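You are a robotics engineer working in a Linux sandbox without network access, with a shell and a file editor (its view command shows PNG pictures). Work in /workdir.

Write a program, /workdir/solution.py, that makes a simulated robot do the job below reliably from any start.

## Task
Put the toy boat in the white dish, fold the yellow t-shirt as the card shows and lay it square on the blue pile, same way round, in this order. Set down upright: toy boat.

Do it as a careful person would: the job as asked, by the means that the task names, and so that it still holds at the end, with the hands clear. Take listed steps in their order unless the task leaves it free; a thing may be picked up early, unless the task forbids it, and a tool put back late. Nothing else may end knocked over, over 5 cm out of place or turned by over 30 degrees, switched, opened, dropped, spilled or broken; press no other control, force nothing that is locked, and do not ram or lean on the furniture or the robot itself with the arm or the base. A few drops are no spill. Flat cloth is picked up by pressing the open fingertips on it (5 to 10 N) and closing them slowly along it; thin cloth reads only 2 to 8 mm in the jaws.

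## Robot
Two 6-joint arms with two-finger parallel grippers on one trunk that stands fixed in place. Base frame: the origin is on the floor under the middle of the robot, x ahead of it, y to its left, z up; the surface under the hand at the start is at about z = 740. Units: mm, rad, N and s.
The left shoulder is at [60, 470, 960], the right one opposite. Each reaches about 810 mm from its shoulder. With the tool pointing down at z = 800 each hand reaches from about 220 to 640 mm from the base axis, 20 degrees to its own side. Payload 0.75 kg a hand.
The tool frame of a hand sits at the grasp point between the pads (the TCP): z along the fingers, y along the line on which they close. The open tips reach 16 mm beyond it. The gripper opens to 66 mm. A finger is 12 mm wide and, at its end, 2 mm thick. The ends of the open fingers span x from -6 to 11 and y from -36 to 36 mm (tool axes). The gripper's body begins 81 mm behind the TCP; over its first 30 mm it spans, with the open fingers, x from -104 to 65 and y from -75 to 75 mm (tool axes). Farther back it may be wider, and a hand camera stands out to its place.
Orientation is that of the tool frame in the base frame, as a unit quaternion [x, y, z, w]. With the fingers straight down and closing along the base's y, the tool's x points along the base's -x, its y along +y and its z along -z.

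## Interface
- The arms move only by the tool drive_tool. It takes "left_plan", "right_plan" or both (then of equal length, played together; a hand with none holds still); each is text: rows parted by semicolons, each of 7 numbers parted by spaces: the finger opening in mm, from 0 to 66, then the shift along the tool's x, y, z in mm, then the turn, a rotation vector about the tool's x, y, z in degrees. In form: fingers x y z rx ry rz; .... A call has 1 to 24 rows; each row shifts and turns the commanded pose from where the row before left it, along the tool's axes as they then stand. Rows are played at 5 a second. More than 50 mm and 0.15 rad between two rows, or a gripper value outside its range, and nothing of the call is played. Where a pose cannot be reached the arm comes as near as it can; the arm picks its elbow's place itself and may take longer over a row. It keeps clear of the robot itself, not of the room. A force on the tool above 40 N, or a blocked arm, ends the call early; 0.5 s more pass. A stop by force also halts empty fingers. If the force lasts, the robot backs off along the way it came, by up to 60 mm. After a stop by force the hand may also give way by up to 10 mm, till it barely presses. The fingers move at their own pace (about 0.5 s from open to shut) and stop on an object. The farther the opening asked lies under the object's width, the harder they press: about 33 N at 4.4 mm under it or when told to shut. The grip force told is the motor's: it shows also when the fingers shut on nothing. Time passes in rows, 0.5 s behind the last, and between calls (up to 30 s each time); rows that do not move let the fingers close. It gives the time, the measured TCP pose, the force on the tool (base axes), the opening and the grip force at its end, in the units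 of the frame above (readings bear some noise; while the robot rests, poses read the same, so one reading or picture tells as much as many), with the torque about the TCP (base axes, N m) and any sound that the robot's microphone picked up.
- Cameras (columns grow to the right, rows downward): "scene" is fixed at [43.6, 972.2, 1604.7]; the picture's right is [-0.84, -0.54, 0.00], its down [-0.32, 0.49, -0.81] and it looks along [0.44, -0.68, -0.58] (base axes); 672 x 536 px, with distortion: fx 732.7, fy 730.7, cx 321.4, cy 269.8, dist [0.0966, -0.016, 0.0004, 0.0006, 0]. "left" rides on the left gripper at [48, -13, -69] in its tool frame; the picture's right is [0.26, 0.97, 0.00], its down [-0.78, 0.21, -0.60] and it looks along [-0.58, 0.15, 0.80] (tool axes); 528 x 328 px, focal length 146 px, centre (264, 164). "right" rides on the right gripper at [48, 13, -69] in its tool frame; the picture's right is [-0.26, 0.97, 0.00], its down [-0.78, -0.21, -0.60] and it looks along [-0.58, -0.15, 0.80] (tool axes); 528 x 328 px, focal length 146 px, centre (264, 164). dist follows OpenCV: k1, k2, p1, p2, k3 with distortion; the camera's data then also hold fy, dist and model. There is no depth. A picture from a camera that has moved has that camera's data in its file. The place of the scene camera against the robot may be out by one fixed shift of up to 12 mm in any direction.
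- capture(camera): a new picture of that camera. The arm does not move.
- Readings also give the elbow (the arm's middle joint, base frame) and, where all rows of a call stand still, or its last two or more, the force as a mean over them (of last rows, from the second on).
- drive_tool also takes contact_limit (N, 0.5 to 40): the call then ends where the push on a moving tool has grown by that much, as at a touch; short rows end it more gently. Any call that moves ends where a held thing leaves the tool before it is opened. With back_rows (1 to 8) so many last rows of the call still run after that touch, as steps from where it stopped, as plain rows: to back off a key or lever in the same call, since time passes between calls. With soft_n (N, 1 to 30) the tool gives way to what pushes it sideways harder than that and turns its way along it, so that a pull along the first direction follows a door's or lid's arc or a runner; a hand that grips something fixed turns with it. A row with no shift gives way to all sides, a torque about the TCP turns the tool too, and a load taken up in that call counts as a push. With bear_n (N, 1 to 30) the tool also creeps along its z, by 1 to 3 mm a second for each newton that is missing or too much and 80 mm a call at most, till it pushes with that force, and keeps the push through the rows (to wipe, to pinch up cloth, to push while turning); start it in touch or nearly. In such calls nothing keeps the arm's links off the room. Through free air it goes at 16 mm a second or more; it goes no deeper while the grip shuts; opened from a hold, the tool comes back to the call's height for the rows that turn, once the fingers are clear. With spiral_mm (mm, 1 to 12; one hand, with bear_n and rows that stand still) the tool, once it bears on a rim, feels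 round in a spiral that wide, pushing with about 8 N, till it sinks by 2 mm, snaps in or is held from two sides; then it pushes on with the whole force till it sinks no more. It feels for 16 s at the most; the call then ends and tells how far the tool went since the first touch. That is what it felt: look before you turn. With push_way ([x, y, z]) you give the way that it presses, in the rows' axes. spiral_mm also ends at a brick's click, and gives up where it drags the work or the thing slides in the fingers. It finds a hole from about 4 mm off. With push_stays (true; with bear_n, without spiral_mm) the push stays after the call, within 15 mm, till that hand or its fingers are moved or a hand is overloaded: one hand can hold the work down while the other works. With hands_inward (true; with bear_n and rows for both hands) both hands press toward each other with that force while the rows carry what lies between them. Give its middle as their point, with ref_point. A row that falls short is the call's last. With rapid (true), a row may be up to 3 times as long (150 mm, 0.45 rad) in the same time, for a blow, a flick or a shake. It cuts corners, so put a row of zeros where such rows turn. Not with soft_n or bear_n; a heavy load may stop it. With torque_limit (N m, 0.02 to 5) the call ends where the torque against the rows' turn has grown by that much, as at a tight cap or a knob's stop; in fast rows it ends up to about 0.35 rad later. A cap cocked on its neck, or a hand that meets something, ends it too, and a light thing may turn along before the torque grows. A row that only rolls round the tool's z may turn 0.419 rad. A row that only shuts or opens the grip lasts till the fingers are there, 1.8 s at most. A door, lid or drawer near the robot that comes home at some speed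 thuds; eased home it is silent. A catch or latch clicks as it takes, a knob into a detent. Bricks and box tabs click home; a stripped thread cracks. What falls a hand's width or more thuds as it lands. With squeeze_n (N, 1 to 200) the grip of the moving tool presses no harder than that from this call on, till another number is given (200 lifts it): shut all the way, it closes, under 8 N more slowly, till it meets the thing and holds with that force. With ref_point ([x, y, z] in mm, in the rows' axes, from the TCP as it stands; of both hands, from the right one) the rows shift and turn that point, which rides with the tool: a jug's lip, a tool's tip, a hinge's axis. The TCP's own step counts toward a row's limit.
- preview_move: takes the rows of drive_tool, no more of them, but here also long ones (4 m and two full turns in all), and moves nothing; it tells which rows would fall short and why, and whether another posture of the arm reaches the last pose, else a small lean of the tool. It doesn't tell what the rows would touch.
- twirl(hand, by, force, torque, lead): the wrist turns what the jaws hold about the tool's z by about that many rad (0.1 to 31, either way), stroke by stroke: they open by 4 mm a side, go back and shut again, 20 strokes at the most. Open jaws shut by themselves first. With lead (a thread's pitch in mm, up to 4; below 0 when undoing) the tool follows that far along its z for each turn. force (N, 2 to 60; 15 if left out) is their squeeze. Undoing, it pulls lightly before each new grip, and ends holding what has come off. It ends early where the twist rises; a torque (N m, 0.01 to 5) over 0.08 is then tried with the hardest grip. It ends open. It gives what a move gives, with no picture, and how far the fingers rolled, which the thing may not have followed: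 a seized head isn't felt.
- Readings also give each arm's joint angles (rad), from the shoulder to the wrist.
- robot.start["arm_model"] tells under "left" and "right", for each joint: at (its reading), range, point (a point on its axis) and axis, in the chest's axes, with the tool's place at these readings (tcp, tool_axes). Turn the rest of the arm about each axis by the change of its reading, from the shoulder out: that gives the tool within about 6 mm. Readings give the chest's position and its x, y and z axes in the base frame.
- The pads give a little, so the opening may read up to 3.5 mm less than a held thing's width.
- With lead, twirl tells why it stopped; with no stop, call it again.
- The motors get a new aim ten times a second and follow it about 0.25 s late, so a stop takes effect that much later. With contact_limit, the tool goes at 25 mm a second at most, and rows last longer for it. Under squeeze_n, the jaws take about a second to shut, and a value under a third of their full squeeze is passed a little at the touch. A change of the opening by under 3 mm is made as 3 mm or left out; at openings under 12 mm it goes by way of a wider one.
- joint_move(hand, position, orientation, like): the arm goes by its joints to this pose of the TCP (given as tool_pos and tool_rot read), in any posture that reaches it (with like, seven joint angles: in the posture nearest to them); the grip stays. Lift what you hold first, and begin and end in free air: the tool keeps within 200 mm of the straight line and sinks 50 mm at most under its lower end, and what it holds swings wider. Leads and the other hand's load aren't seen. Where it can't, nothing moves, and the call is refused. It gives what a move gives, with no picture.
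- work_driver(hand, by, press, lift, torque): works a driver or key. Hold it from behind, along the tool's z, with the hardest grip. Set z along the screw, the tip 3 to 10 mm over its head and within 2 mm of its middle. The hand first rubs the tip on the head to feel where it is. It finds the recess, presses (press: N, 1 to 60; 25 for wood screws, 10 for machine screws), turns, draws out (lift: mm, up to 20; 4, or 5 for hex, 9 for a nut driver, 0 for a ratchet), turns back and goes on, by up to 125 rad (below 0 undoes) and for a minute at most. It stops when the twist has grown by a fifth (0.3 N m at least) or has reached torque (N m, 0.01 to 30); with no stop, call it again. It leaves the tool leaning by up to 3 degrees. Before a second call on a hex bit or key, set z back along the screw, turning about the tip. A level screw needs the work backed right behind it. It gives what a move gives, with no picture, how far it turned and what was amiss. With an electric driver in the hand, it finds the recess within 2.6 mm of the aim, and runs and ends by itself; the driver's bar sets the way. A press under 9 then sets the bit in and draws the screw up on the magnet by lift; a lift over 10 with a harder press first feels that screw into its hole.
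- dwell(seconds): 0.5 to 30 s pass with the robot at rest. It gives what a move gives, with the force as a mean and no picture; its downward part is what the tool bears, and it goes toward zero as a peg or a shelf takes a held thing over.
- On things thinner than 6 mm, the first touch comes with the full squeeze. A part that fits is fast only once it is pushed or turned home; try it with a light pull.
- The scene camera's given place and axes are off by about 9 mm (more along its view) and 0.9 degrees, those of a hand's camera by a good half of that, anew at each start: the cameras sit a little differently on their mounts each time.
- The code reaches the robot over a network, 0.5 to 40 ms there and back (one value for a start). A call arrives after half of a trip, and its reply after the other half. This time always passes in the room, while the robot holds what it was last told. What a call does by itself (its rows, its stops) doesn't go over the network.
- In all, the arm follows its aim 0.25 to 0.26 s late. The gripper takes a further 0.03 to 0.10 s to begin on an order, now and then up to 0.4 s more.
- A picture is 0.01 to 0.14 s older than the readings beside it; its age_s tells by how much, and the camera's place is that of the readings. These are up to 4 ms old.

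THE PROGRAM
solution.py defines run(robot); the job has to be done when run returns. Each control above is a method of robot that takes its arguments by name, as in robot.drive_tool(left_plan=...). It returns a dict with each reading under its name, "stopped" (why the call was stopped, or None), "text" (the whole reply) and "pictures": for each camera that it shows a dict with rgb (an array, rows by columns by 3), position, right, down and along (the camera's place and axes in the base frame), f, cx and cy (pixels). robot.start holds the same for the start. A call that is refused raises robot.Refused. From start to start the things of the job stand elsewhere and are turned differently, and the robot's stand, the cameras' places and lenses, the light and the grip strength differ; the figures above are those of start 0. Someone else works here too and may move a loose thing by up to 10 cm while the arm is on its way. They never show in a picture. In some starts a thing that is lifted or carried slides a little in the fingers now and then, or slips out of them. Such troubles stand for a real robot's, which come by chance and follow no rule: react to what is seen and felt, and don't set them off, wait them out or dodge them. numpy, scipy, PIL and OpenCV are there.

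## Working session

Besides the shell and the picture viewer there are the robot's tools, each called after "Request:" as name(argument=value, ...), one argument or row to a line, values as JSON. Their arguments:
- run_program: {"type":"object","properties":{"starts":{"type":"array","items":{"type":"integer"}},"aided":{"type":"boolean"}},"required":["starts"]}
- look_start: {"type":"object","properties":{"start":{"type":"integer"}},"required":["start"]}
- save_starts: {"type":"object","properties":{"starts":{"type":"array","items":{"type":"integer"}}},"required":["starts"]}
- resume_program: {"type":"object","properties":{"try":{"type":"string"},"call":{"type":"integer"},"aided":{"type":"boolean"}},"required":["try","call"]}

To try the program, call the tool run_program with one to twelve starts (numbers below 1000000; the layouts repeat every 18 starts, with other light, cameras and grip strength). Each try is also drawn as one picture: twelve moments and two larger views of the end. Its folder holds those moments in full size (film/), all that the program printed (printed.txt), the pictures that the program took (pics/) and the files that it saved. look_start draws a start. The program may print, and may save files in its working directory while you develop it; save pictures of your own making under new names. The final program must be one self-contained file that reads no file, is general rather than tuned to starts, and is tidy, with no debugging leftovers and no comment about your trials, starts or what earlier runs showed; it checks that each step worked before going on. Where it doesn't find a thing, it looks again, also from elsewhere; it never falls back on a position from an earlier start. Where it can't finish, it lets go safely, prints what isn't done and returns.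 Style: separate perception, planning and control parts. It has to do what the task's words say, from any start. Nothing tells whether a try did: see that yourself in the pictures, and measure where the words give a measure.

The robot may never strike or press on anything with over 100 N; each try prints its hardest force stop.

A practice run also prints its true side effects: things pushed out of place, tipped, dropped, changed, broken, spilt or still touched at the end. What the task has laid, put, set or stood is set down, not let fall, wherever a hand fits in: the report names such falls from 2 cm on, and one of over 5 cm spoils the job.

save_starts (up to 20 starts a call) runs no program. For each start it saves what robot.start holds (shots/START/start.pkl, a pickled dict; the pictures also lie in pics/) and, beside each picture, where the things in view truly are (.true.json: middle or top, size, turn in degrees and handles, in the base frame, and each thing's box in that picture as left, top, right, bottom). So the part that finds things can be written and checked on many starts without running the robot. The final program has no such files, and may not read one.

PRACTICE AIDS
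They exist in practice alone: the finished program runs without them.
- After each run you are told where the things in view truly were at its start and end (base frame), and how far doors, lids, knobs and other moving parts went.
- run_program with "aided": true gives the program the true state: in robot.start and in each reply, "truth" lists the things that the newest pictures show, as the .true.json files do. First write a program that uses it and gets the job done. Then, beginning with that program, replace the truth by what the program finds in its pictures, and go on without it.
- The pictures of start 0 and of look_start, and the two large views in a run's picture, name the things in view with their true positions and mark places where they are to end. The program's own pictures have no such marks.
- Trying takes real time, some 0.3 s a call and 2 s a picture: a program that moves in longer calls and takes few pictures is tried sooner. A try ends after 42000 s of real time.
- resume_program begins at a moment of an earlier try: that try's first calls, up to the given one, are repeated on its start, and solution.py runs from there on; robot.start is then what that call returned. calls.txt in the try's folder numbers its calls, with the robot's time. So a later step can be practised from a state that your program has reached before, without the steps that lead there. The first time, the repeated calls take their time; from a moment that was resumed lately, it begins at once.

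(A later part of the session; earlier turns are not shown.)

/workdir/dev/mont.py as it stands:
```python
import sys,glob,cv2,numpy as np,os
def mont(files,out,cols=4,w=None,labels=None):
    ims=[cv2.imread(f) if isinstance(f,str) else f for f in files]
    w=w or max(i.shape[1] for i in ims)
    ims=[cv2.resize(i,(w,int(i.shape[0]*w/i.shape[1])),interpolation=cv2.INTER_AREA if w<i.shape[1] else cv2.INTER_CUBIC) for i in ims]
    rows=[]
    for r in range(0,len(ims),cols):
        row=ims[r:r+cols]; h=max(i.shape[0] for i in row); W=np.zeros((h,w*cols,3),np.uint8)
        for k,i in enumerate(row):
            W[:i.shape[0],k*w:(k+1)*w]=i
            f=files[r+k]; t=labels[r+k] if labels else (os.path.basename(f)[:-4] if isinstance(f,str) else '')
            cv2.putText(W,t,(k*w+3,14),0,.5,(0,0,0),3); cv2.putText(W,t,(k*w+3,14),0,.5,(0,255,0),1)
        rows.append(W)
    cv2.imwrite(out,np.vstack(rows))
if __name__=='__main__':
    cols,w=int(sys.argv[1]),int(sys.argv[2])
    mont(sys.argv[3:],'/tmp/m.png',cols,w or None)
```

```bash
cd /workdir; ls runs | tail -14; cat dev/o.sh; for s in 1 3 7; do echo "=== $s"; X='^(dish|boat|grip|down|best_frame|   stretch)' W=230 dev/o.sh 028_start$s; done
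```

```text
027_start3
027_start8
028_start0
028_start1
028_start10
028_start11
028_start2
028_start3
028_start4
028_start5
028_start6
028_start7
028_start8
028_start9
#!/bin/bash
for d in "$@"; do echo "== $d"; sed 's/array//g; s/np.float64//g; s/[()]//g; s/  */ /g' /workdir/runs/$d/out.txt | cut -c1-${W:-230} | grep -v "${X:-^boat\|^grip\|^down}"; done
=== 1
== 028_start1
[32 t=22.7 r=57] surveyed Boxcentre=[334.1, 286.8], yaw=-0.033320938926852506, size=[216.1, 184.8] {'name': 'folded blue t-shirt', 'centre': [344.0, 288.0, 771.0], 'size': [189.0, 229.0, 21.0], 'yaw': -94.0, 'tilt': 0, 'foot_top_z
dish Boxcentre=[570.1, 229.7], yaw=1.1747148973537174, size=[121.1, 95.7] [571.0, 226.0, 751.0]
boat Boxcentre=[ 507. , -172.9], yaw=0.516205310811412, size=[59.8, 28.1] [510.0, -177.0, 757.0]
grip 27.0 [-0.1 0.7 2.6]
down 27.0 [2.4 2.6 4.3] [1.3 2.9 3.4]
dish Boxcentre=[570. , 229.7], yaw=1.1722738438985507, size=[120.9, 95.8] [571.0, 226.0, 751.0]
boat Boxcentre=[508.2, 102. ], yaw=0.7740758979177707, size=[58.5, 27.8] [511.0, 99.0, 757.0]
grip 27.0 [ 4.3 -1.9 5.4]
rim 15 [136. 147. 156. 170.]
down 27.0 [ 0.5 -0.1 5. ] [-4.6 1.8 11.1]
dish Boxcentre=[569.9, 229.6], yaw=1.1731682665506538, size=[121. , 95.9] [572.0, 226.0, 751.0]
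boat Boxcentre=[569.2, 230.7], yaw=-0.45323101123543275, size=[60.4, 28. ] [572.0, 227.0, 762.0]
best_frame [ 230. -250.] 28.0 28.084962511496258
hem fit 0.00 None print 452.0
best_frame [630. -80.] 10.0 68.03878940952279
[73 t=76.2 r=236] 01tips [[352.0, -5.0, 742.0], [401.0, -86.0, 744.0], [432.0, -107.0, 741.0], [361.0, 61.0, 741.0]] [520.0, -18.0, 742.0] 821.0
 shut 1.6 'left', 2.4, 16.8, [331.9, 47.9, 740. ], [ 2.7, -1.1, 3.6], -113, 0 'right', 2.9, 27.4, [435. , -98.5, 740. ], [1.4, 1.4, 2. ], -23, 3
 stretch 302 294
 stretch 332 324
 stretch 362 356
 stretch 392 385
 stretch 422 416
 stretch 452 445
 stretch 482 467
 stretch 512 485
 stretch 542 498
[90 t=97.2 r=688] stretch [[437.0, 65.0, 938.0], [485.0, -225.0, 930.0], [531.0, -354.0, 1189.0], [418.0, 121.0, 1120.0]] [507.0, -120.0, 1105.0] [ 426.7 138.9 1188.5] [ 525.9 -349.5 1191.3] [2.4, 2.9]
hem fit 1.00 Framecentre=[ 67.4, -185.4], yaw=0.2641756910246595 print 0.0
whole Framecentre=[ 68.6, -187. ], yaw=0.2703020382586557 0.5431034482758621 Framecentre=[ 230., -250.], yaw=0.4886921905584123
[102 t=110.3 r=843] 03hem [[439.0, 68.0, 750.0], [519.0, -226.0, 742.0], [332.0, -376.0, 741.0], [273.0, 77.0, 741.0]] [366.0, -155.0, 746.0] 774.0
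 shut 1.6 'left', 3.4, 3.2, [426.8, 58.7, 740. ], [ 0.6, -6.8, 3. ], -30, 0 'right', 3.0, 24.5, [ 503.1, -212.9, 740. ], [-1.2, 2.4, 1.8], 60, 0
[110 t=124.3 r=1102] hem [[165.0, -126.0, 1185.0], [291.0, -383.0, 1182.0], [309.0, -402.0, 851.0], [105.0, -76.0, 862.0]] [238.0, -271.0, 793.0] [ 156.6 -121.4 1183.3] [ 287.9 -378.5 1183.5] [2.2, 3.0]
hem fit 0.65 Framecentre=[236.9, 35.1], yaw=-0.9066842303781121 print 0.0
best_frame [630. -80.] 10.0 68.03878940952279
[122 t=138.3 r=1254] 05tips [[542.0, 70.0, 743.0], [684.0, -185.0, 742.0], [404.0, -338.0, 741.0], [209.0, -12.0, 753.0]] [250.0, -257.0, 742.0] 764.0
 shut 1.6 'left', 5.8, 4.2, [229.5, -7.7, 740. ], [ 2.7, -8.9, 7. ], -160, 31 'right', 5.8, 2.9, [ 634.4, -202.9, 740. ], [0.8, 3.5, 4.3], 57, 17
 stretch 473 464
 stretch 503 480
 stretch 533 495
 stretch 563 507
[134 t=155.9 r=1559] stretch [[518.0, -117.0, 1034.0], [561.0, -366.0, 1159.0], [477.0, -240.0, 955.0], [413.0, 130.0, 1201.0]] [456.0, -10.0, 1017.0] [ 419.5 150.1 1189.9] [ 524.3 -346. 1187. ] [2.4, 3.4]
hem fit 0.14 Framecentre=[37.1, 58.6], yaw=-0.5926362996135223 print 0.0
best_frame [630. -80.] 10.0 68.03878940952279
[146 t=169.4 r=1690] 07tips [[422.0, -101.0, 748.0], [275.0, -304.0, 751.0], [447.0, -242.0, 745.0], [214.0, 127.0, 766.0]] [396.0, 13.0, 742.0] 786.0
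 shut 1.5 'left', 4.6, 8.8, [228.4, 125.4, 740. ], [-0.7, -1.6, 4.8], -7, 31 'right', 2.9, 27.5, [ 276. , -284.1, 740. ], [-4. , -2.3, 2.1], -7, 0
 stretch 443 435
 stretch 473 463
 stretch 503 485
 stretch 533 509
 stretch 563 530
[159 t=185.7 r=1878] stretch [[546.0, -124.0, 1059.0], [535.0, -373.0, 1189.0], [478.0, -217.0, 919.0], [409.0, 151.0, 1182.0]] [471.0, 21.0, 1006.0] [ 430.9 156.4 1188.6] [ 530.7 -363.6 1193.4] [4.6, 2.9]
hem fit 0.00 None print 0.0
best_frame [630. -80.] 10.0 68.03878940952279
[171 t=198.6 r=2002] 09tips [[461.0, -128.0, 750.0], [336.0, -393.0, 742.0], [530.0, -210.0, 741.0], [245.0, 118.0, 767.0]] [401.0, 12.0, 742.0] 774.0
 shut 1.6 'left', 3.0, 26.8, [250.7, 105.7, 740. ], [-3.5, -1.5, 3. ], -17, 14 'right', 1.9, 27.0, [ 512.6, -209.2, 740. ], [-1.2, 1.3, 2.1], 57, 0
 stretch 439 432
 stretch 469 458
 stretch 499 485
 stretch 529 506
 stretch 559 525
 stretch 589 538
[185 t=216.0 r=2311] stretch [[439.0, 32.0, 900.0], [520.0, -261.0, 907.0], [533.0, -352.0, 1182.0], [419.0, 169.0, 1180.0]] [476.0, -98.0, 1126.0] [ 424.5 161.9 1185.2] [ 531.2 -365.7 1188.4] [2.9, 2.2]
hem fit 1.00 Framecentre=[ 115.1, -181.8], yaw=0.2002937549460904 print 0.0
whole Framecentre=[ 115.1, -180.6], yaw=0.19723424371172416 0.603448275862069 Framecentre=[ 230., -250.], yaw=0.4886921905584123
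[197 t=229.2 r=2459] 11hem [[506.0, 58.0, 742.0], [568.0, -260.0, 742.0], [310.0, -369.0, 751.0], [263.0, 80.0, 762.0]] [335.0, -128.0, 746.0] 773.0
 shut 1.5 'left', 0.0, 17.0, [491.4, 44.7, 740. ], [-1.5, -2. , 3.8], -34, 7 'right', 2.9, 26.4, [ 552.6, -244.1, 740. ], [-1.4, 0.4, 2.1], 56, 0
 shut 1.6 'left', 0.0, 21.0, [485.9, 36.3, 740. ], [-1.9, -5.2, 4.1], -34, 7
 shut 1.6 'left', 1.9, 26.8, [479.2, 26.3, 740. ], [-1.3, -4.7, 3.6], -34, 7
[222 t=263.3 r=3157] STOPPED stopped in row 16 left hand: the held thing left the tool; the commanded pose is now the measured one
TEXT 0.0, 1.0]] / stopped in row 16 left hand: the held thing left the tool; the commanded pose is now the measured one
Looking at the shirt again: the cloth slipped or the move was cut short
hem fit 0.08 Framecentre=[ 74.4, -263.2], yaw=0.22732525258634081 print 2472.0
best_frame [630. -80.] 10.0 68.03878940952279
[236 t=280.6 r=3323] 12tips [[475.0, -92.0, 742.0], [400.0, -60.0, 790.0], [423.0, -209.0, 764.0], [429.0, -242.0, 741.0]] [356.0, -255.0, 742.0] 814.0
 shut 1.7 'left', 1.8, 26.4, [450.2, -51.9, 740. ], [ 0.1, -9. , 8.4], -51, 21 'right', 4.2, 27.3, [ 460. , -319.5, 740. ], [-3.6, -0.7, 6.2], 39, 0
 stretch 302 302
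 stretch 332 331
 stretch 362 361
 stretch 392 388
 stretch 422 416
 stretch 452 438
 stretch 482 456
 stretch 512 474
 stretch 542 486
[253 t=300.4 r=3599] stretch [[505.0, -18.0, 1086.0], [456.0, 67.0, 1108.0], [429.0, -129.0, 964.0], [540.0, -321.0, 1103.0]] [496.0, -331.0, 1087.0] [ 425.6 138.4 1185.2] [ 528.6 -336.9 1195.9] [1.6, 4.2]
Not done: the t-shirt is not folded neatly on the pile the shirt would not lie flat.
Traceback most recent call last:
 File "/workdir/dev/core.py", line 2190, in run
 fold_and_stackbench, boat_job
 ~~~~~~~~~~~~~~^^^^^^^^^^^^^^^^^
 File "/workdir/dev/core.py", line 2166, in fold_and_stack
 frame = Spreaderbench, hands.run
 File "/workdir/dev/core.py", line 1865, in run
 raise Trouble"the shirt would not lie flat"
core.Trouble: the shirt would not lie flat
[268 t=318.2 r=3729] st [[394.0, -37.0, 744.0], [323.0, 47.0, 742.0], [443.0, -129.0, 746.0], [395.0, -323.0, 746.0]] [351.0, -326.0, 742.0] 790.0
[268 t=318.2 r=3729] pile {'name': 'folded blue t-shirt', 'centre': [344.0, 288.0, 771.0], 'size': [189.0, 229.0, 21.0], 'yaw': -94.0, 'tilt': 0, 'foot_top_z': [761.0, 782.0]}
[269 t=320.1 r=3732] end {'name': 'toy boat', 'centre': [572.0, 227.0, 762.0], 'size': [60.0, 28.0, 35.0], 'yaw': -26.0, 'tilt': 0, 'foot_top_z': [745.0, 780.0]}
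=== 3
== 028_start3
[32 t=22.3 r=62] surveyed Boxcentre=[308.2, 256.2], yaw=-0.017239707000518578, size=[215.9, 182.1] {'name': 'folded blue t-shirt', 'centre': [320.0, 261.0, 771.0], 'size': [189.0, 229.0, 21.0], 'yaw': -92.0, 'tilt': 0, 'foot_top_z
dish Boxcentre=[523.1, 95.3], yaw=1.6421037882399347, size=[120.3, 96. ] [529.0, 100.0, 751.0]
boat Boxcentre=[ 528.4, -186.9], yaw=2.798234601469678, size=[58.1, 27.5] [537.0, -186.0, 757.0]
grip 26.9 [-1. -0.2 -0.1]
down 26.9 [ 1.1 1. -1.2] [ -9.9 -12.1 3.4]
dish Boxcentre=[523.2, 94.8], yaw=1.6408569045399382, size=[122.2, 97.1] [529.0, 100.0, 751.0]
boat Boxcentre=[482.3, -21.2], yaw=2.2955467502976203, size=[58.2, 29.2] [491.0, -19.0, 757.0]
grip 27.2 [-0.7 -0.6 -0.2]
rim 14 [149. 165. 183. 188.]
down 27.2 [ 0.8 1.8 -0.2] [-10.6 8.6 4.5]
dish Boxcentre=[522.8, 95.1], yaw=1.649580280105196, size=[120.9, 96. ] [529.0, 100.0, 751.0]
boat Boxcentre=[526.5, 94.4], yaw=2.483257047758114, size=[59.5, 26.8] [532.0, 99.0, 762.0]
best_frame [ 200. -304.] 25.0 -3.3650135685828104
hem fit 0.00 None print 428.0
best_frame [ 560. -190.] 0.0 32.27131307332924
[77 t=74.8 r=152] 01tips [[278.0, -13.0, 742.0], [308.0, -100.0, 742.0], [338.0, -127.0, 741.0], [296.0, 52.0, 741.0]] [441.0, -49.0, 742.0] 813.0
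 shut 1.5 'left', 2.0, 22.3, [260.6, 36.7, 740. ], [-0.9, 2.7, 3.2], -125, 10 'right', 4.1, 3.5, [ 349. , -124.6, 740. ], [-1.9, 1.1, 1.8], -3, 17
 stretch 302 285
 stretch 332 317
 stretch 362 347
 stretch 392 378
 stretch 422 407
 stretch 452 435
 stretch 482 458
 stretch 512 478
 stretch 542 494
[94 t=94.8 r=547] stretch [[391.0, -10.0, 938.0], [406.0, -307.0, 936.0], [413.0, -426.0, 1198.0], [395.0, 55.0, 1113.0]] [444.0, -198.0, 1093.0] [ 398.5 55.9 1186.6] [ 414.8 -438.2 1194.2] [2.0, 4.8]
hem fit 0.73 Framecentre=[ -14.4, -224.4], yaw=0.13492010946104835 print 0.0
best_frame [ 560. -190.] 0.0 32.27131307332924
[106 t=108.3 r=710] 03tips [[392.0, -5.0, 742.0], [430.0, -313.0, 742.0], [202.0, -431.0, 753.0], [206.0, 9.0, 751.0]] [318.0, -218.0, 746.0] 784.0
 shut 1.5 'left', 2.0, 21.9, [373.9, -25.8, 740. ], [-0.5, -3.5, 1.6], -30, 0 'right', 5.1, 4.8, [ 225.2, -181.6, 740. ], [ 1.5, -0.4, 9.7], 157, 38
 stretch 302 292
 stretch 332 322
 stretch 362 351
 stretch 392 372
 stretch 422 412
[119 t=127.4 r=1184] STOPPED stopped in row 1 right hand: the held thing left the tool; the commanded pose is now the measured one
TEXT 0]] / stopped in row 1 right hand: the held thing left the tool; the commanded pose is now the measured one
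Looking at the shirt again: the cloth slipped or the move was cut short
hem fit 0.00 None print 468.0
best_frame [ 560. -190.] 0.0 32.27131307332924
[133 t=144.7 r=1471] 04tips [[481.0, -57.0, 742.0], [442.0, -203.0, 778.0], [367.0, -35.0, 742.0], [394.0, -183.0, 751.0]] [415.0, -145.0, 744.0] 826.0
 shut 1.5 'left', 3.1, 19.6, [353.4, -55.1, 740. ], [ 1.2, -1.1, 4. ], 14, 17 'right', 5.1, 4.1, [ 398.6, -236.4, 740. ], [-0.8, 2. , 2.9], 12, 0
 stretch 302 285
 stretch 332 303
 stretch 362 318
[144 t=159.0 r=1771] stretch [[492.0, -297.0, 886.0], [465.0, -127.0, 936.0], [412.0, -30.0, 1177.0], [391.0, -303.0, 1031.0]] [404.0, -236.0, 1112.0] [ 392.9 -29.8 1177.2] [ 409.2 -346.7 1193. ] [3.1, 3.1]
hem fit 0.39 Framecentre=[ 416.1, -543.5], yaw=-4.47140459873426 print 2260.0
best_frame [ 560. -190.] 0.0 32.27131307332924
[156 t=172.4 r=1883] 06tips [[538.0, -304.0, 747.0], [460.0, -126.0, 744.0], [150.0, -161.0, 741.0], [343.0, -305.0, 741.0]] [263.0, -246.0, 742.0] 790.0
[160 t=179.2 r=1937] STOPPED stopped in row 2 right hand: the force on the tool passed its limit at 40 N the readings are from after the stop; the commanded pose is now the measured one
TEXT 01, 0.0001, 1.0]] / stops so far: 1, the hardest at 40 N / stopped in row 2 right hand: the force on the tool passed its limit at 40 N the readings are from after the stop; the commanded pose is now the measured one
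 shut 1.6 'left', 0.0, 17.2, [435.3, -97.5, 740. ], [ 5.2, -11.6, 5.8], -40, 31 'right', 6.8, 13.4, [ 222.3, -327.7, 740. ], [2.7, 8.4, 8.4], 160, 38
 shut 1.5 'left', 0.0, 15.3, [ 430.4, -106. , 740. ], [-0.2, -8. , 6.2], -40, 34
 shut 1.6 'left', 0.0, 14.1, [ 424.7, -116.4, 740. ], [ -1.4, -11.8, 6.1], -40, 38
Looking at the shirt again: the fingers don't catch the cloth
hem fit 0.38 Framecentre=[ 386.4, -556.2], yaw=-4.567187099092745 print 2092.0
best_frame [ 560. -190.] 0.0 32.27131307332924
[192 t=213.3 r=2695] 07tips [[529.0, -316.0, 745.0], [468.0, -140.0, 745.0], [155.0, -151.0, 741.0], [343.0, -305.0, 741.0]] [261.0, -247.0, 742.0] 782.0
 shut 1.6 'left', 1.7, 22.1, [ 444.3, -111.7, 740. ], [11. , -0.2, 5.4], -49, 41 'right', 4.4, 22.0, [ 223.3, -160.8, 740. ], [2.3, 0.9, 9.1], 152, 41
[199 t=227.5 r=2941] STOPPED stopped in row 14 left hand: the held thing left the tool; the commanded pose is now the measured one
TEXT 0]] / stops so far: 1, the hardest at 40 N / stopped in row 14 left hand: the held thing left the tool; the commanded pose is now the measured one
Looking at the shirt again: the cloth slipped or the move was cut short
hem fit 0.00 None print 1376.0
best_frame [ 560. -190.] 0.0 32.27131307332924
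[213 t=244.3 r=3192] 08tips [[461.0, -215.0, 746.0], [453.0, -174.0, 749.0], [425.0, -82.0, 741.0], [337.0, -273.0, 741.0]] [399.0, -135.0, 767.0] 832.0
 shut 1.6 'left', 2.0, 12.7, [351.2, -78.9, 740. ], [ 5.9, -3.7, 9.3], -114, 17 'right', 7.1, 2.0, [ 283.7, -248.3, 740. ], [-0.4, 0. , 2.5], -70, 7
 stretch 302 288
 stretch 332 318
 stretch 362 349
 stretch 392 373
 stretch 422 390
 stretch 452 406
[227 t=262.5 r=3470] stretch [[431.0, -331.0, 938.0], [423.0, -54.0, 929.0], [380.0, 22.0, 1097.0], [448.0, -404.0, 1163.0]] [382.0, -179.0, 1081.0] [ 390.1 14.2 1185.2] [ 411.2 -391. 1194.1] [2.0, 4.1]
hem fit 0.96 Framecentre=[ -3.1, -172.8], yaw=-0.04027760882417148 print 3712.0
[239 t=276.2 r=3687] 10hem [[433.0, -330.0, 746.0], [428.0, -52.0, 746.0], [207.0, 17.0, 741.0], [234.0, -412.0, 741.0]] [259.0, -183.0, 743.0] 782.0
best_frame [370. -30.] 90.0 26.154654840182378
 shut 1.6 'right', 6.5, 6.4, [ 414. , -316.3, 740. ], [0.4, 0.7, 2.6], 43, 0 'left', 2.7, 20.7, [412.7, -51.2, 740. ], [-0.7, -5.3, 3.5], -47, 14
 shut 1.6 'left', 2.4, 21.2, [495.6, -30.6, 740. ], [ 0.6, -9. , 5.2], -60, 24 'right', 3.7, 21.9, [221.4, -56.1, 740. ], [1.3, 3.9, 9. ], 165, 38
[267 t=317.7 r=4193] hem [[162.0, -176.0, 1166.0], [228.0, -416.0, 1156.0], [215.0, -492.0, 954.0], [193.0, -222.0, 863.0]] [268.0, -406.0, 849.0] [ 155.7 -169.2 1184.2] [ 251.2 -429. 1197.2] [2.0, 3.1]
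Not done: the t-shirt is not folded neatly on the pile the shirt would not lie flat.
Traceback most recent call last:
 File "/workdir/dev/core.py", line 2190, in run
 fold_and_stackbench, boat_job
 ~~~~~~~~~~~~~~^^^^^^^^^^^^^^^^^
 File "/workdir/dev/core.py", line 2166, in fold_and_stack
 frame = Spreaderbench, hands.run
 File "/workdir/dev/core.py", line 1865, in run
 raise Trouble"the shirt would not lie flat"
core.Trouble: the shirt would not lie flat
[282 t=340.4 r=4391] st [[594.0, -57.0, 765.0], [595.0, -257.0, 758.0], [473.0, -419.0, 766.0], [310.0, -146.0, 741.0]] [343.0, -362.0, 746.0] 782.0
[282 t=340.4 r=4391] pile {'name': 'folded blue t-shirt', 'centre': [320.0, 261.0, 771.0], 'size': [189.0, 229.0, 21.0], 'yaw': -92.0, 'tilt': 0, 'foot_top_z': [761.0, 782.0]}
[283 t=342.2 r=4395] end {'name': 'toy boat', 'centre': [532.0, 108.0, 762.0], 'size': [60.0, 28.0, 35.0], 'yaw': 141.0, 'tilt': 0, 'foot_top_z': [745.0, 780.0]}
=== 7
== 028_start7
[32 t=23.6 r=57] surveyed Boxcentre=[389.8, 372.8], yaw=-0.2639637388170577, size=[216.3, 181.6] {'name': 'folded blue t-shirt', 'centre': [396.0, 371.0, 771.0], 'size': [189.0, 229.0, 21.0], 'yaw': -107.0, 'tilt': 0, 'foot_top_z'
dish Boxcentre=[666.5, 267.3], yaw=1.6092389156497575, size=[120.8, 95.8] [664.0, 261.0, 751.0]
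boat Boxcentre=[419.7, -75.8], yaw=-2.632434448251133, size=[58.4, 27.3] [415.0, -81.0, 757.0]
grip 0.0 [-3.7 2.8 -5.1]
Trying again: the fingers missed the boat
dish Boxcentre=[666.4, 267.4], yaw=1.606495435285677, size=[121.8, 96.9] [664.0, 261.0, 751.0]
boat Boxcentre=[485.3, -86.6], yaw=-2.4033425637335424, size=[37. , 27.4] [490.0, -87.0, 757.0]
grip 28.5 [1. 1.4 1.2]
down 28.5 [0.3 0.9 1.3] [-6.4 -7.6 4.2]
dish Boxcentre=[666.7, 267.5], yaw=1.6092389156497575, size=[121., 96.] [664.0, 261.0, 751.0]
boat Boxcentre=[463.9, -28.8], yaw=2.158927603079703, size=[58.2, 28.8] [461.0, -33.0, 757.0]
grip 27.1 [ 0.7 -3. 1.6]
rim 22 [127. 166. 179. 196.]
down 27.1 [-1.2 0.3 4.7] [-16.9 5.5 3.8]
dish Boxcentre=[666.3, 266.9], yaw=1.6078164422489514, size=[121.2, 96.8] [664.0, 261.0, 751.0]
boat Boxcentre=[666. , 267.5], yaw=2.847288809688467, size=[63.4, 28.5] [664.0, 261.0, 762.0]
best_frame [ 230. -250.] 28.0 28.084962511496258
hem fit 0.00 None print 420.0
best_frame [610. -50.] 0.0 85.90348210666579
[89 t=97.2 r=180] 01tips [[286.0, 119.0, 742.0], [284.0, 27.0, 742.0], [303.0, -9.0, 741.0], [325.0, 173.0, 741.0]] [426.0, 29.0, 742.0] 813.0
 shut 1.5 'left', 4.1, 3.8, [298. , 180.2, 740. ], [-1.7, 0.5, 2.9], 58, 3 'right', 2.5, 32.0, [320. , -6.1, 740. ], [1.5, 4.4, 5. ], -7, 0
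[96 t=109.1 r=445] STOPPED stopped in row 13 right hand: the force on the tool passed its limit at 40 N the readings are from after the stop; the commanded pose is now the measured one
TEXT 0]] / stops so far: 1, the hardest at 40 N / stopped in row 13 right hand: the force on the tool passed its limit at 40 N the readings are from after the stop; the commanded pose is now the measured one
Looking at the shirt again: the cloth slipped or the move was cut short
hem fit 0.00 None print 260.0
best_frame [610. -50.] 0.0 85.90348210666579
[110 t=126.8 r=915] 02tips [[463.0, -125.0, 780.0], [389.0, -9.0, 748.0], [381.0, -124.0, 741.0], [401.0, -60.0, 764.0]] [411.0, -135.0, 768.0] 824.0
 shut 1.5 'left', 2.5, 33.0, [381.1, -17.5, 740. ], [-1.8, -4.7, 6.3], -38, 34 'right', 1.8, 32.7, [ 427.8, -173.3, 740. ], [-1.5, -1. , 12.8], 38, 0
 stretch 302 294
 stretch 332 322
 stretch 362 355
 stretch 392 376
 stretch 422 399
 stretch 452 416
 stretch 482 433
[125 t=145.7 r=1383] stretch [[518.0, 48.0, 1048.0], [461.0, 168.0, 1193.0], [387.0, -74.0, 1042.0], [482.0, -232.0, 1011.0]] [438.0, -193.0, 1119.0] [ 452.3 171.4 1190.5] [ 454.6 -260.9 1207. ] [2.3, 1.8]
hem fit 0.41 Framecentre=[662.2, -59.1], yaw=-2.9906083201119826 print 3036.0
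best_frame [610. -50.] 0.0 85.90348210666579
[137 t=159.6 r=1544] 04tips [[423.0, 49.0, 752.0], [218.0, 118.0, 742.0], [319.0, -76.0, 741.0], [431.0, -234.0, 743.0]] [307.0, -189.0, 769.0] 794.0
 shut 1.6 'left', 4.8, 6.1, [231. , 120.1, 740. ], [-0.8, -0.5, 4.1], 7, 28 'right', 2.3, 32.9, [ 426.5, -220.2, 740. ], [-2.4, 0.2, 2.5], 76, 0
 stretch 421 409
 stretch 451 435
 stretch 481 466
 stretch 511 490
 stretch 541 513
 stretch 571 530
[151 t=176.4 r=1744] stretch [[486.0, 13.0, 1080.0], [451.0, 209.0, 1179.0], [449.0, 62.0, 914.0], [453.0, -318.0, 1190.0]] [471.0, -168.0, 1005.0] [ 459.1 214.2 1191.3] [ 462.2 -315.9 1195. ] [3.0, 2.3]
hem fit 0.28 Framecentre=[ 153.4, -249.7], yaw=0.9522521653346065 print 0.0
best_frame [610. -50.] 0.0 85.90348210666579
[163 t=190.7 r=1861] 06tips [[384.0, 27.0, 749.0], [257.0, 217.0, 752.0], [481.0, 65.0, 741.0], [301.0, -141.0, 750.0]] [417.0, -171.0, 743.0] 780.0
 shut 1.6 'left', 3.0, 21.0, [263.4, 216.3, 740. ], [-2.3, -0.4, 3.3], 6, 7 'right', 4.4, 32.9, [ 313.7, -217. , 740. ], [-1.2, -0.4, 3.1], -21, 0
 stretch 466 448
 stretch 496 473
 stretch 526 490
 stretch 556 507
[175 t=206.1 r=2131] stretch [[512.0, -24.0, 1121.0], [455.0, 201.0, 1179.0], [475.0, -24.0, 1003.0], [446.0, -232.0, 1199.0]] [511.0, -240.0, 1131.0] [ 457.7 201.9 1191.3] [ 460.7 -305.2 1193.2] [3.0, 4.4]
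hem fit 0.00 None print 0.0
best_frame [610. -50.] 0.0 85.90348210666579
[187 t=220.0 r=2321] 08tips [[357.0, -36.0, 775.0], [246.0, 147.0, 742.0], [423.0, -24.0, 741.0], [242.0, -239.0, 750.0]] [345.0, -255.0, 742.0] 776.0
 shut 1.6 'left', 3.9, 5.5, [248. , 143.5, 740. ], [-2.7, -1.7, 2.2], -8, 17 'right', 4.4, 4.3, [ 382.2, -215.2, 740. ], [-0.2, 0. , 3. ], 48, 0
 stretch 412 398
 stretch 442 422
 stretch 472 438
 stretch 502 453
[199 t=236.1 r=2554] stretch [[432.0, 91.0, 947.0], [450.0, 175.0, 1184.0], [491.0, -129.0, 1071.0], [403.0, -205.0, 918.0]] [443.0, -290.0, 1159.0] [ 451.7 177.9 1184.5] [ 457.8 -275.2 1190.2] [3.9, 2.3]
hem fit 0.29 Framecentre=[24.9, 12.3], yaw=-0.13246898372908505 print 1332.0
best_frame [610. -50.] 0.0 85.90348210666579
[211 t=250.8 r=2729] 10tips [[425.0, 94.0, 742.0], [277.0, 165.0, 753.0], [385.0, -128.0, 745.0], [441.0, -207.0, 747.0]] [223.0, -274.0, 747.0] 771.0
 shut 1.6 'left', 2.1, 33.6, [456.9, 90.8, 740. ], [-0.7, -3.6, 2.1], -55, 0 'right', 2.5, 33.1, [ 236.4, -259.6, 740. ], [-1.3, -2.8, 4.9], -33, 31
 stretch 444 432
 stretch 474 460
 stretch 504 481
 stretch 534 498
 stretch 564 517
[224 t=268.3 r=3025] stretch [[446.0, 172.0, 1162.0], [422.0, 56.0, 1001.0], [479.0, -111.0, 1213.0], [468.0, -104.0, 1071.0]] [458.0, -309.0, 1193.0] [ 449. 211.8 1195.2] [ 463.5 -304.9 1191.5] [2.3, 2.5]
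hem fit 0.34 Framecentre=[ 6.4, 120.1], yaw=-0.5587008377374911 print 1760.0
best_frame [610. -50.] 0.0 85.90348210666579
[236 t=282.5 r=3175] 12tips [[277.0, 166.0, 742.0], [391.0, 43.0, 742.0], [246.0, -72.0, 773.0], [355.0, -98.0, 755.0]] [281.0, -270.0, 748.0] 786.0
 shut 2.1 'left', 2.5, 27.8, [262., 182., 740.], [-2.5, 3.8, 2.7], -14, 7 'right', 2.3, 32.9, [ 270.4, -256.2, 740. ], [-1.8, -1.1, 4.8], -9, 0
 stretch 473 457
 stretch 503 480
 stretch 533 500
 stretch 563 519
[248 t=299.6 r=3379] stretch [[471.0, 179.0, 1179.0], [458.0, 46.0, 994.0], [413.0, -198.0, 1090.0], [470.0, -74.0, 1059.0]] [463.0, -294.0, 1186.0] [ 455.8 209.6 1195.7] [ 458.9 -309.5 1193.6] [2.5, 2.3]
Not done: the t-shirt is not folded neatly on the pile the shirt would not lie flat.
Traceback most recent call last:
 File "/workdir/dev/core.py", line 2190, in run
 fold_and_stackbench, boat_job
 ~~~~~~~~~~~~~~^^^^^^^^^^^^^^^^^
 File "/workdir/dev/core.py", line 2166, in fold_and_stack
 frame = Spreaderbench, hands.run
 File "/workdir/dev/core.py", line 1865, in run
 raise Trouble"the shirt would not lie flat"
core.Trouble: the shirt would not lie flat
[263 t=318.0 r=3489] st [[255.0, 155.0, 743.0], [424.0, 45.0, 742.0], [295.0, -221.0, 750.0], [384.0, -78.0, 752.0]] [271.0, -281.0, 754.0] 783.0
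[263 t=318.0 r=3489] pile {'name': 'folded blue t-shirt', 'centre': [396.0, 371.0, 771.0], 'size': [189.0, 229.0, 21.0], 'yaw': -107.0, 'tilt': 0, 'foot_top_z': [761.0, 782.0]}
[264 t=319.7 r=3492] end {'name': 'toy boat', 'centre': [664.0, 261.0, 762.0], 'size': [60.0, 28.0, 35.0], 'yaw': 162.0, 'tilt': 0, 'foot_top_z': [745.0, 780.0]}
```

```bash
cd /workdir; cat dev/mm.py; python3 dev/mm.py 4 480 0 '028_start1/m_*.png' ; python3 -c "
from PIL import Image; print(Image.open('/tmp/m.png').size)"
```

```text
import sys,cv2,glob,os
sys.path.insert(0,'/workdir/dev')
from mont import mont
cols,w,x0=int(sys.argv[1]),int(sys.argv[2]),int(sys.argv[3]); fs=[];ims=[]
for a in sys.argv[4:]:
    for f in sorted(glob.glob('/workdir/runs/'+a),key=lambda f:(os.path.dirname(f),os.path.getmtime(f))):
        im=cv2.imread(f); n=os.path.basename(f)
        im=im[:,x0:] if n.startswith('m_') else im[100:480,250:672] if n.startswith('v_') else im
        ims.append(im); fs.append(f.split('runs/')[1].replace('start','s').replace('.png',''))
mont(ims,'/tmp/m.png',cols,w,fs)
(1920, 613)
```

View /tmp/m.png

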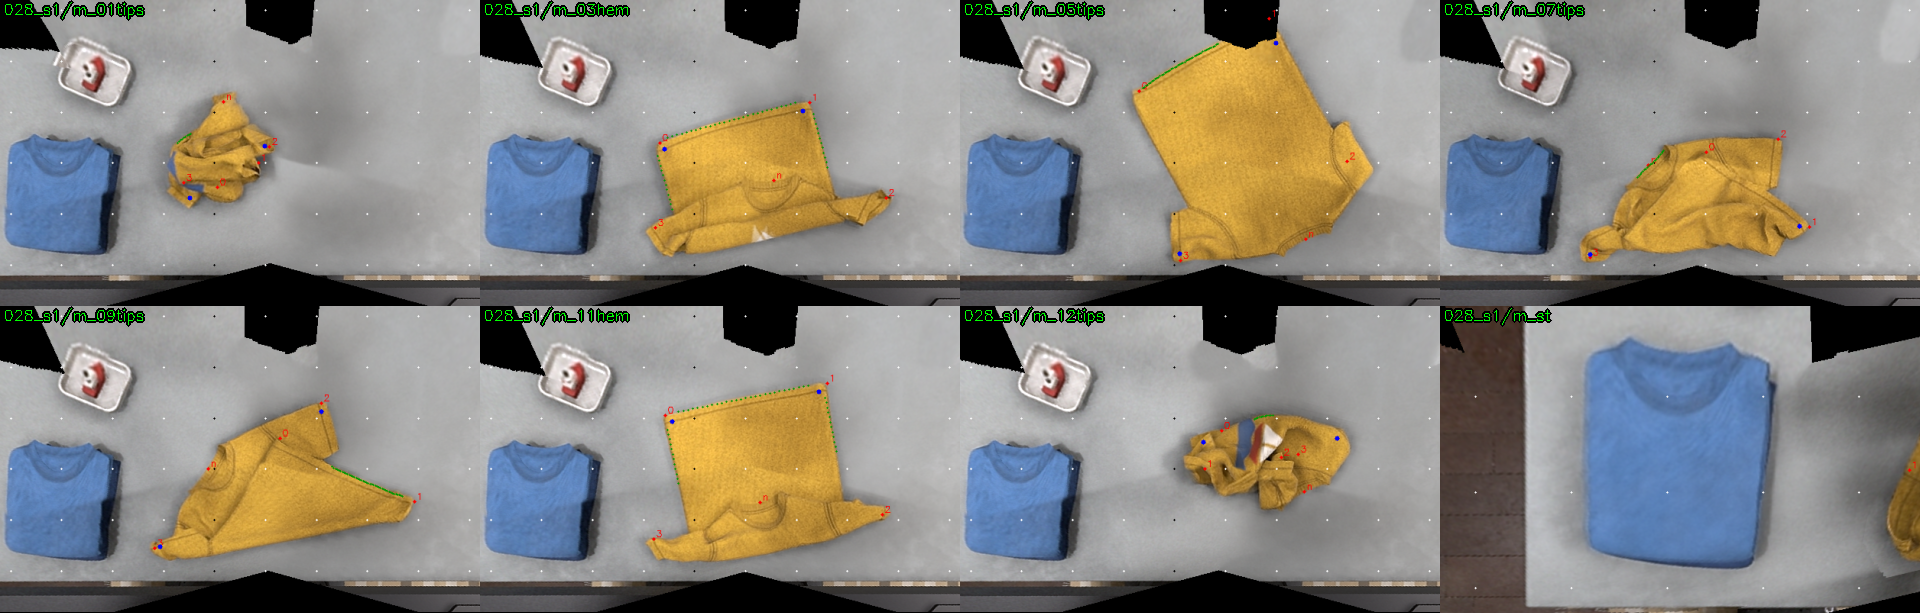

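```bash
cd /workdir; python3 dev/mm.py 4 480 0 '028_start3/m_[01]*.png' '028_start7/m_[01]*.png'; cat > dev/pst.py <<'E'
import sys,re,glob
rows=[]
for d in sys.argv[1:]:
  for f in sorted(glob.glob(f'/workdir/runs/{d}/out.txt')):
    for l in open(f):
        if l.startswith('  shut'):
            l=re.sub(r'array|np.float64|[()\[\],]',' ',l)
            for m in re.finditer(r"'(left|right)'((?:\s+-?[\d.]+){10})",l):
                v=[float(x) for x in m.group(2).split()]; rows.append((f.split('/')[-2],m.group(1),*v))
print(len(rows),'pinches')
for r in rows:
    if r[2]<1.85: print(*r)
import numpy as np
for h in('left','right'):
    A=np.array([r[2:] for r in rows if r[1]==h])
    for lo,hi in((0,5),(5,15),(15,25),(25,33),(33,60)):
        s=(A[:,9]>=lo)&(A[:,9]<hi)&(A[:,4]<750)
        if s.any(): print(h,lo,hi,s.sum(),'empty',(A[s,0]<1).sum(),'thin',((A[s,0]>=1)&(A[s,0]<1.85)).sum(),'dz',np.percentile(A[s,7],[10,50,90]))
E
python3 dev/pst.py '028_*'
```

```text
176 pinches
028_start0 left 0.0 1.6 473.3 20.2 740.0 -1.2 -6.4 2.6 -32.0 7.0
028_start1 left 0.0 17.0 491.4 44.7 740.0 -1.5 -2.0 3.8 -34.0 7.0
028_start1 left 0.0 21.0 485.9 36.3 740.0 -1.9 -5.2 4.1 -34.0 7.0
028_start1 left 1.8 26.4 450.2 -51.9 740.0 0.1 -9.0 8.4 -51.0 21.0
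028_start10 left 0.0 25.9 237.5 -28.8 740.0 3.8 0.1 7.3 -137.0 34.0
028_start10 left 0.0 25.3 245.4 -33.3 740.0 2.1 -0.7 6.3 -137.0 24.0
028_start10 left 0.0 1.5 255.2 -36.4 740.0 3.1 -3.7 7.9 -122.0 21.0
028_start11 left 0.0 8.9 545.9 12.8 740.0 8.3 2.2 4.2 -37.0 41.0
028_start11 left 0.0 17.4 538.6 6.2 740.0 3.4 0.7 3.8 -37.0 38.0
028_start11 left 0.0 17.2 531.2 -0.0 740.0 4.8 -0.4 3.4 -52.0 34.0
028_start3 left 0.0 17.2 435.3 -97.5 740.0 5.2 -11.6 5.8 -40.0 31.0
028_start3 left 0.0 15.3 430.4 -106.0 740.0 -0.2 -8.0 6.2 -40.0 34.0
028_start3 left 0.0 14.1 424.7 -116.4 740.0 -1.4 -11.8 6.1 -40.0 38.0
028_start3 left 1.7 22.1 444.3 -111.7 740.0 11.0 -0.2 5.4 -49.0 41.0
028_start5 left 1.6 26.5 563.2 47.2 740.0 -1.9 -7.9 6.3 -60.0 41.0
028_start7 right 1.8 32.7 427.8 -173.3 740.0 -1.5 -1.0 12.8 38.0 0.0
028_start9 left 1.8 32.9 341.1 118.8 740.0 -1.4 1.6 7.2 -124.0 0.0
left 0 5 15 empty 0 thin 1 dz [1.36 2.3  4.56]
left 5 15 25 empty 3 thin 0 dz [1.94 3.   5.1 ]
left 15 25 14 empty 2 thin 1 dz [2.9  4.9  8.25]
left 25 33 11 empty 1 thin 0 dz [4.8 5.8 9.4]
left 33 60 17 empty 6 thin 2 dz [4.04 6.3  7.8 ]
right 0 5 41 empty 0 thin 1 dz [1.9 4.  5.5]
right 5 15 15 empty 0 thin 0 dz [2.2 5.2 6.5]
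right 15 25 16 empty 0 thin 0 dz [3.05 6.45 7.6 ]
right 25 33 3 empty 0 thin 0 dz [2.74 4.9  6.74]
right 33 60 16 empty 0 thin 0 dz [ 4.1   9.35 11.05]
```

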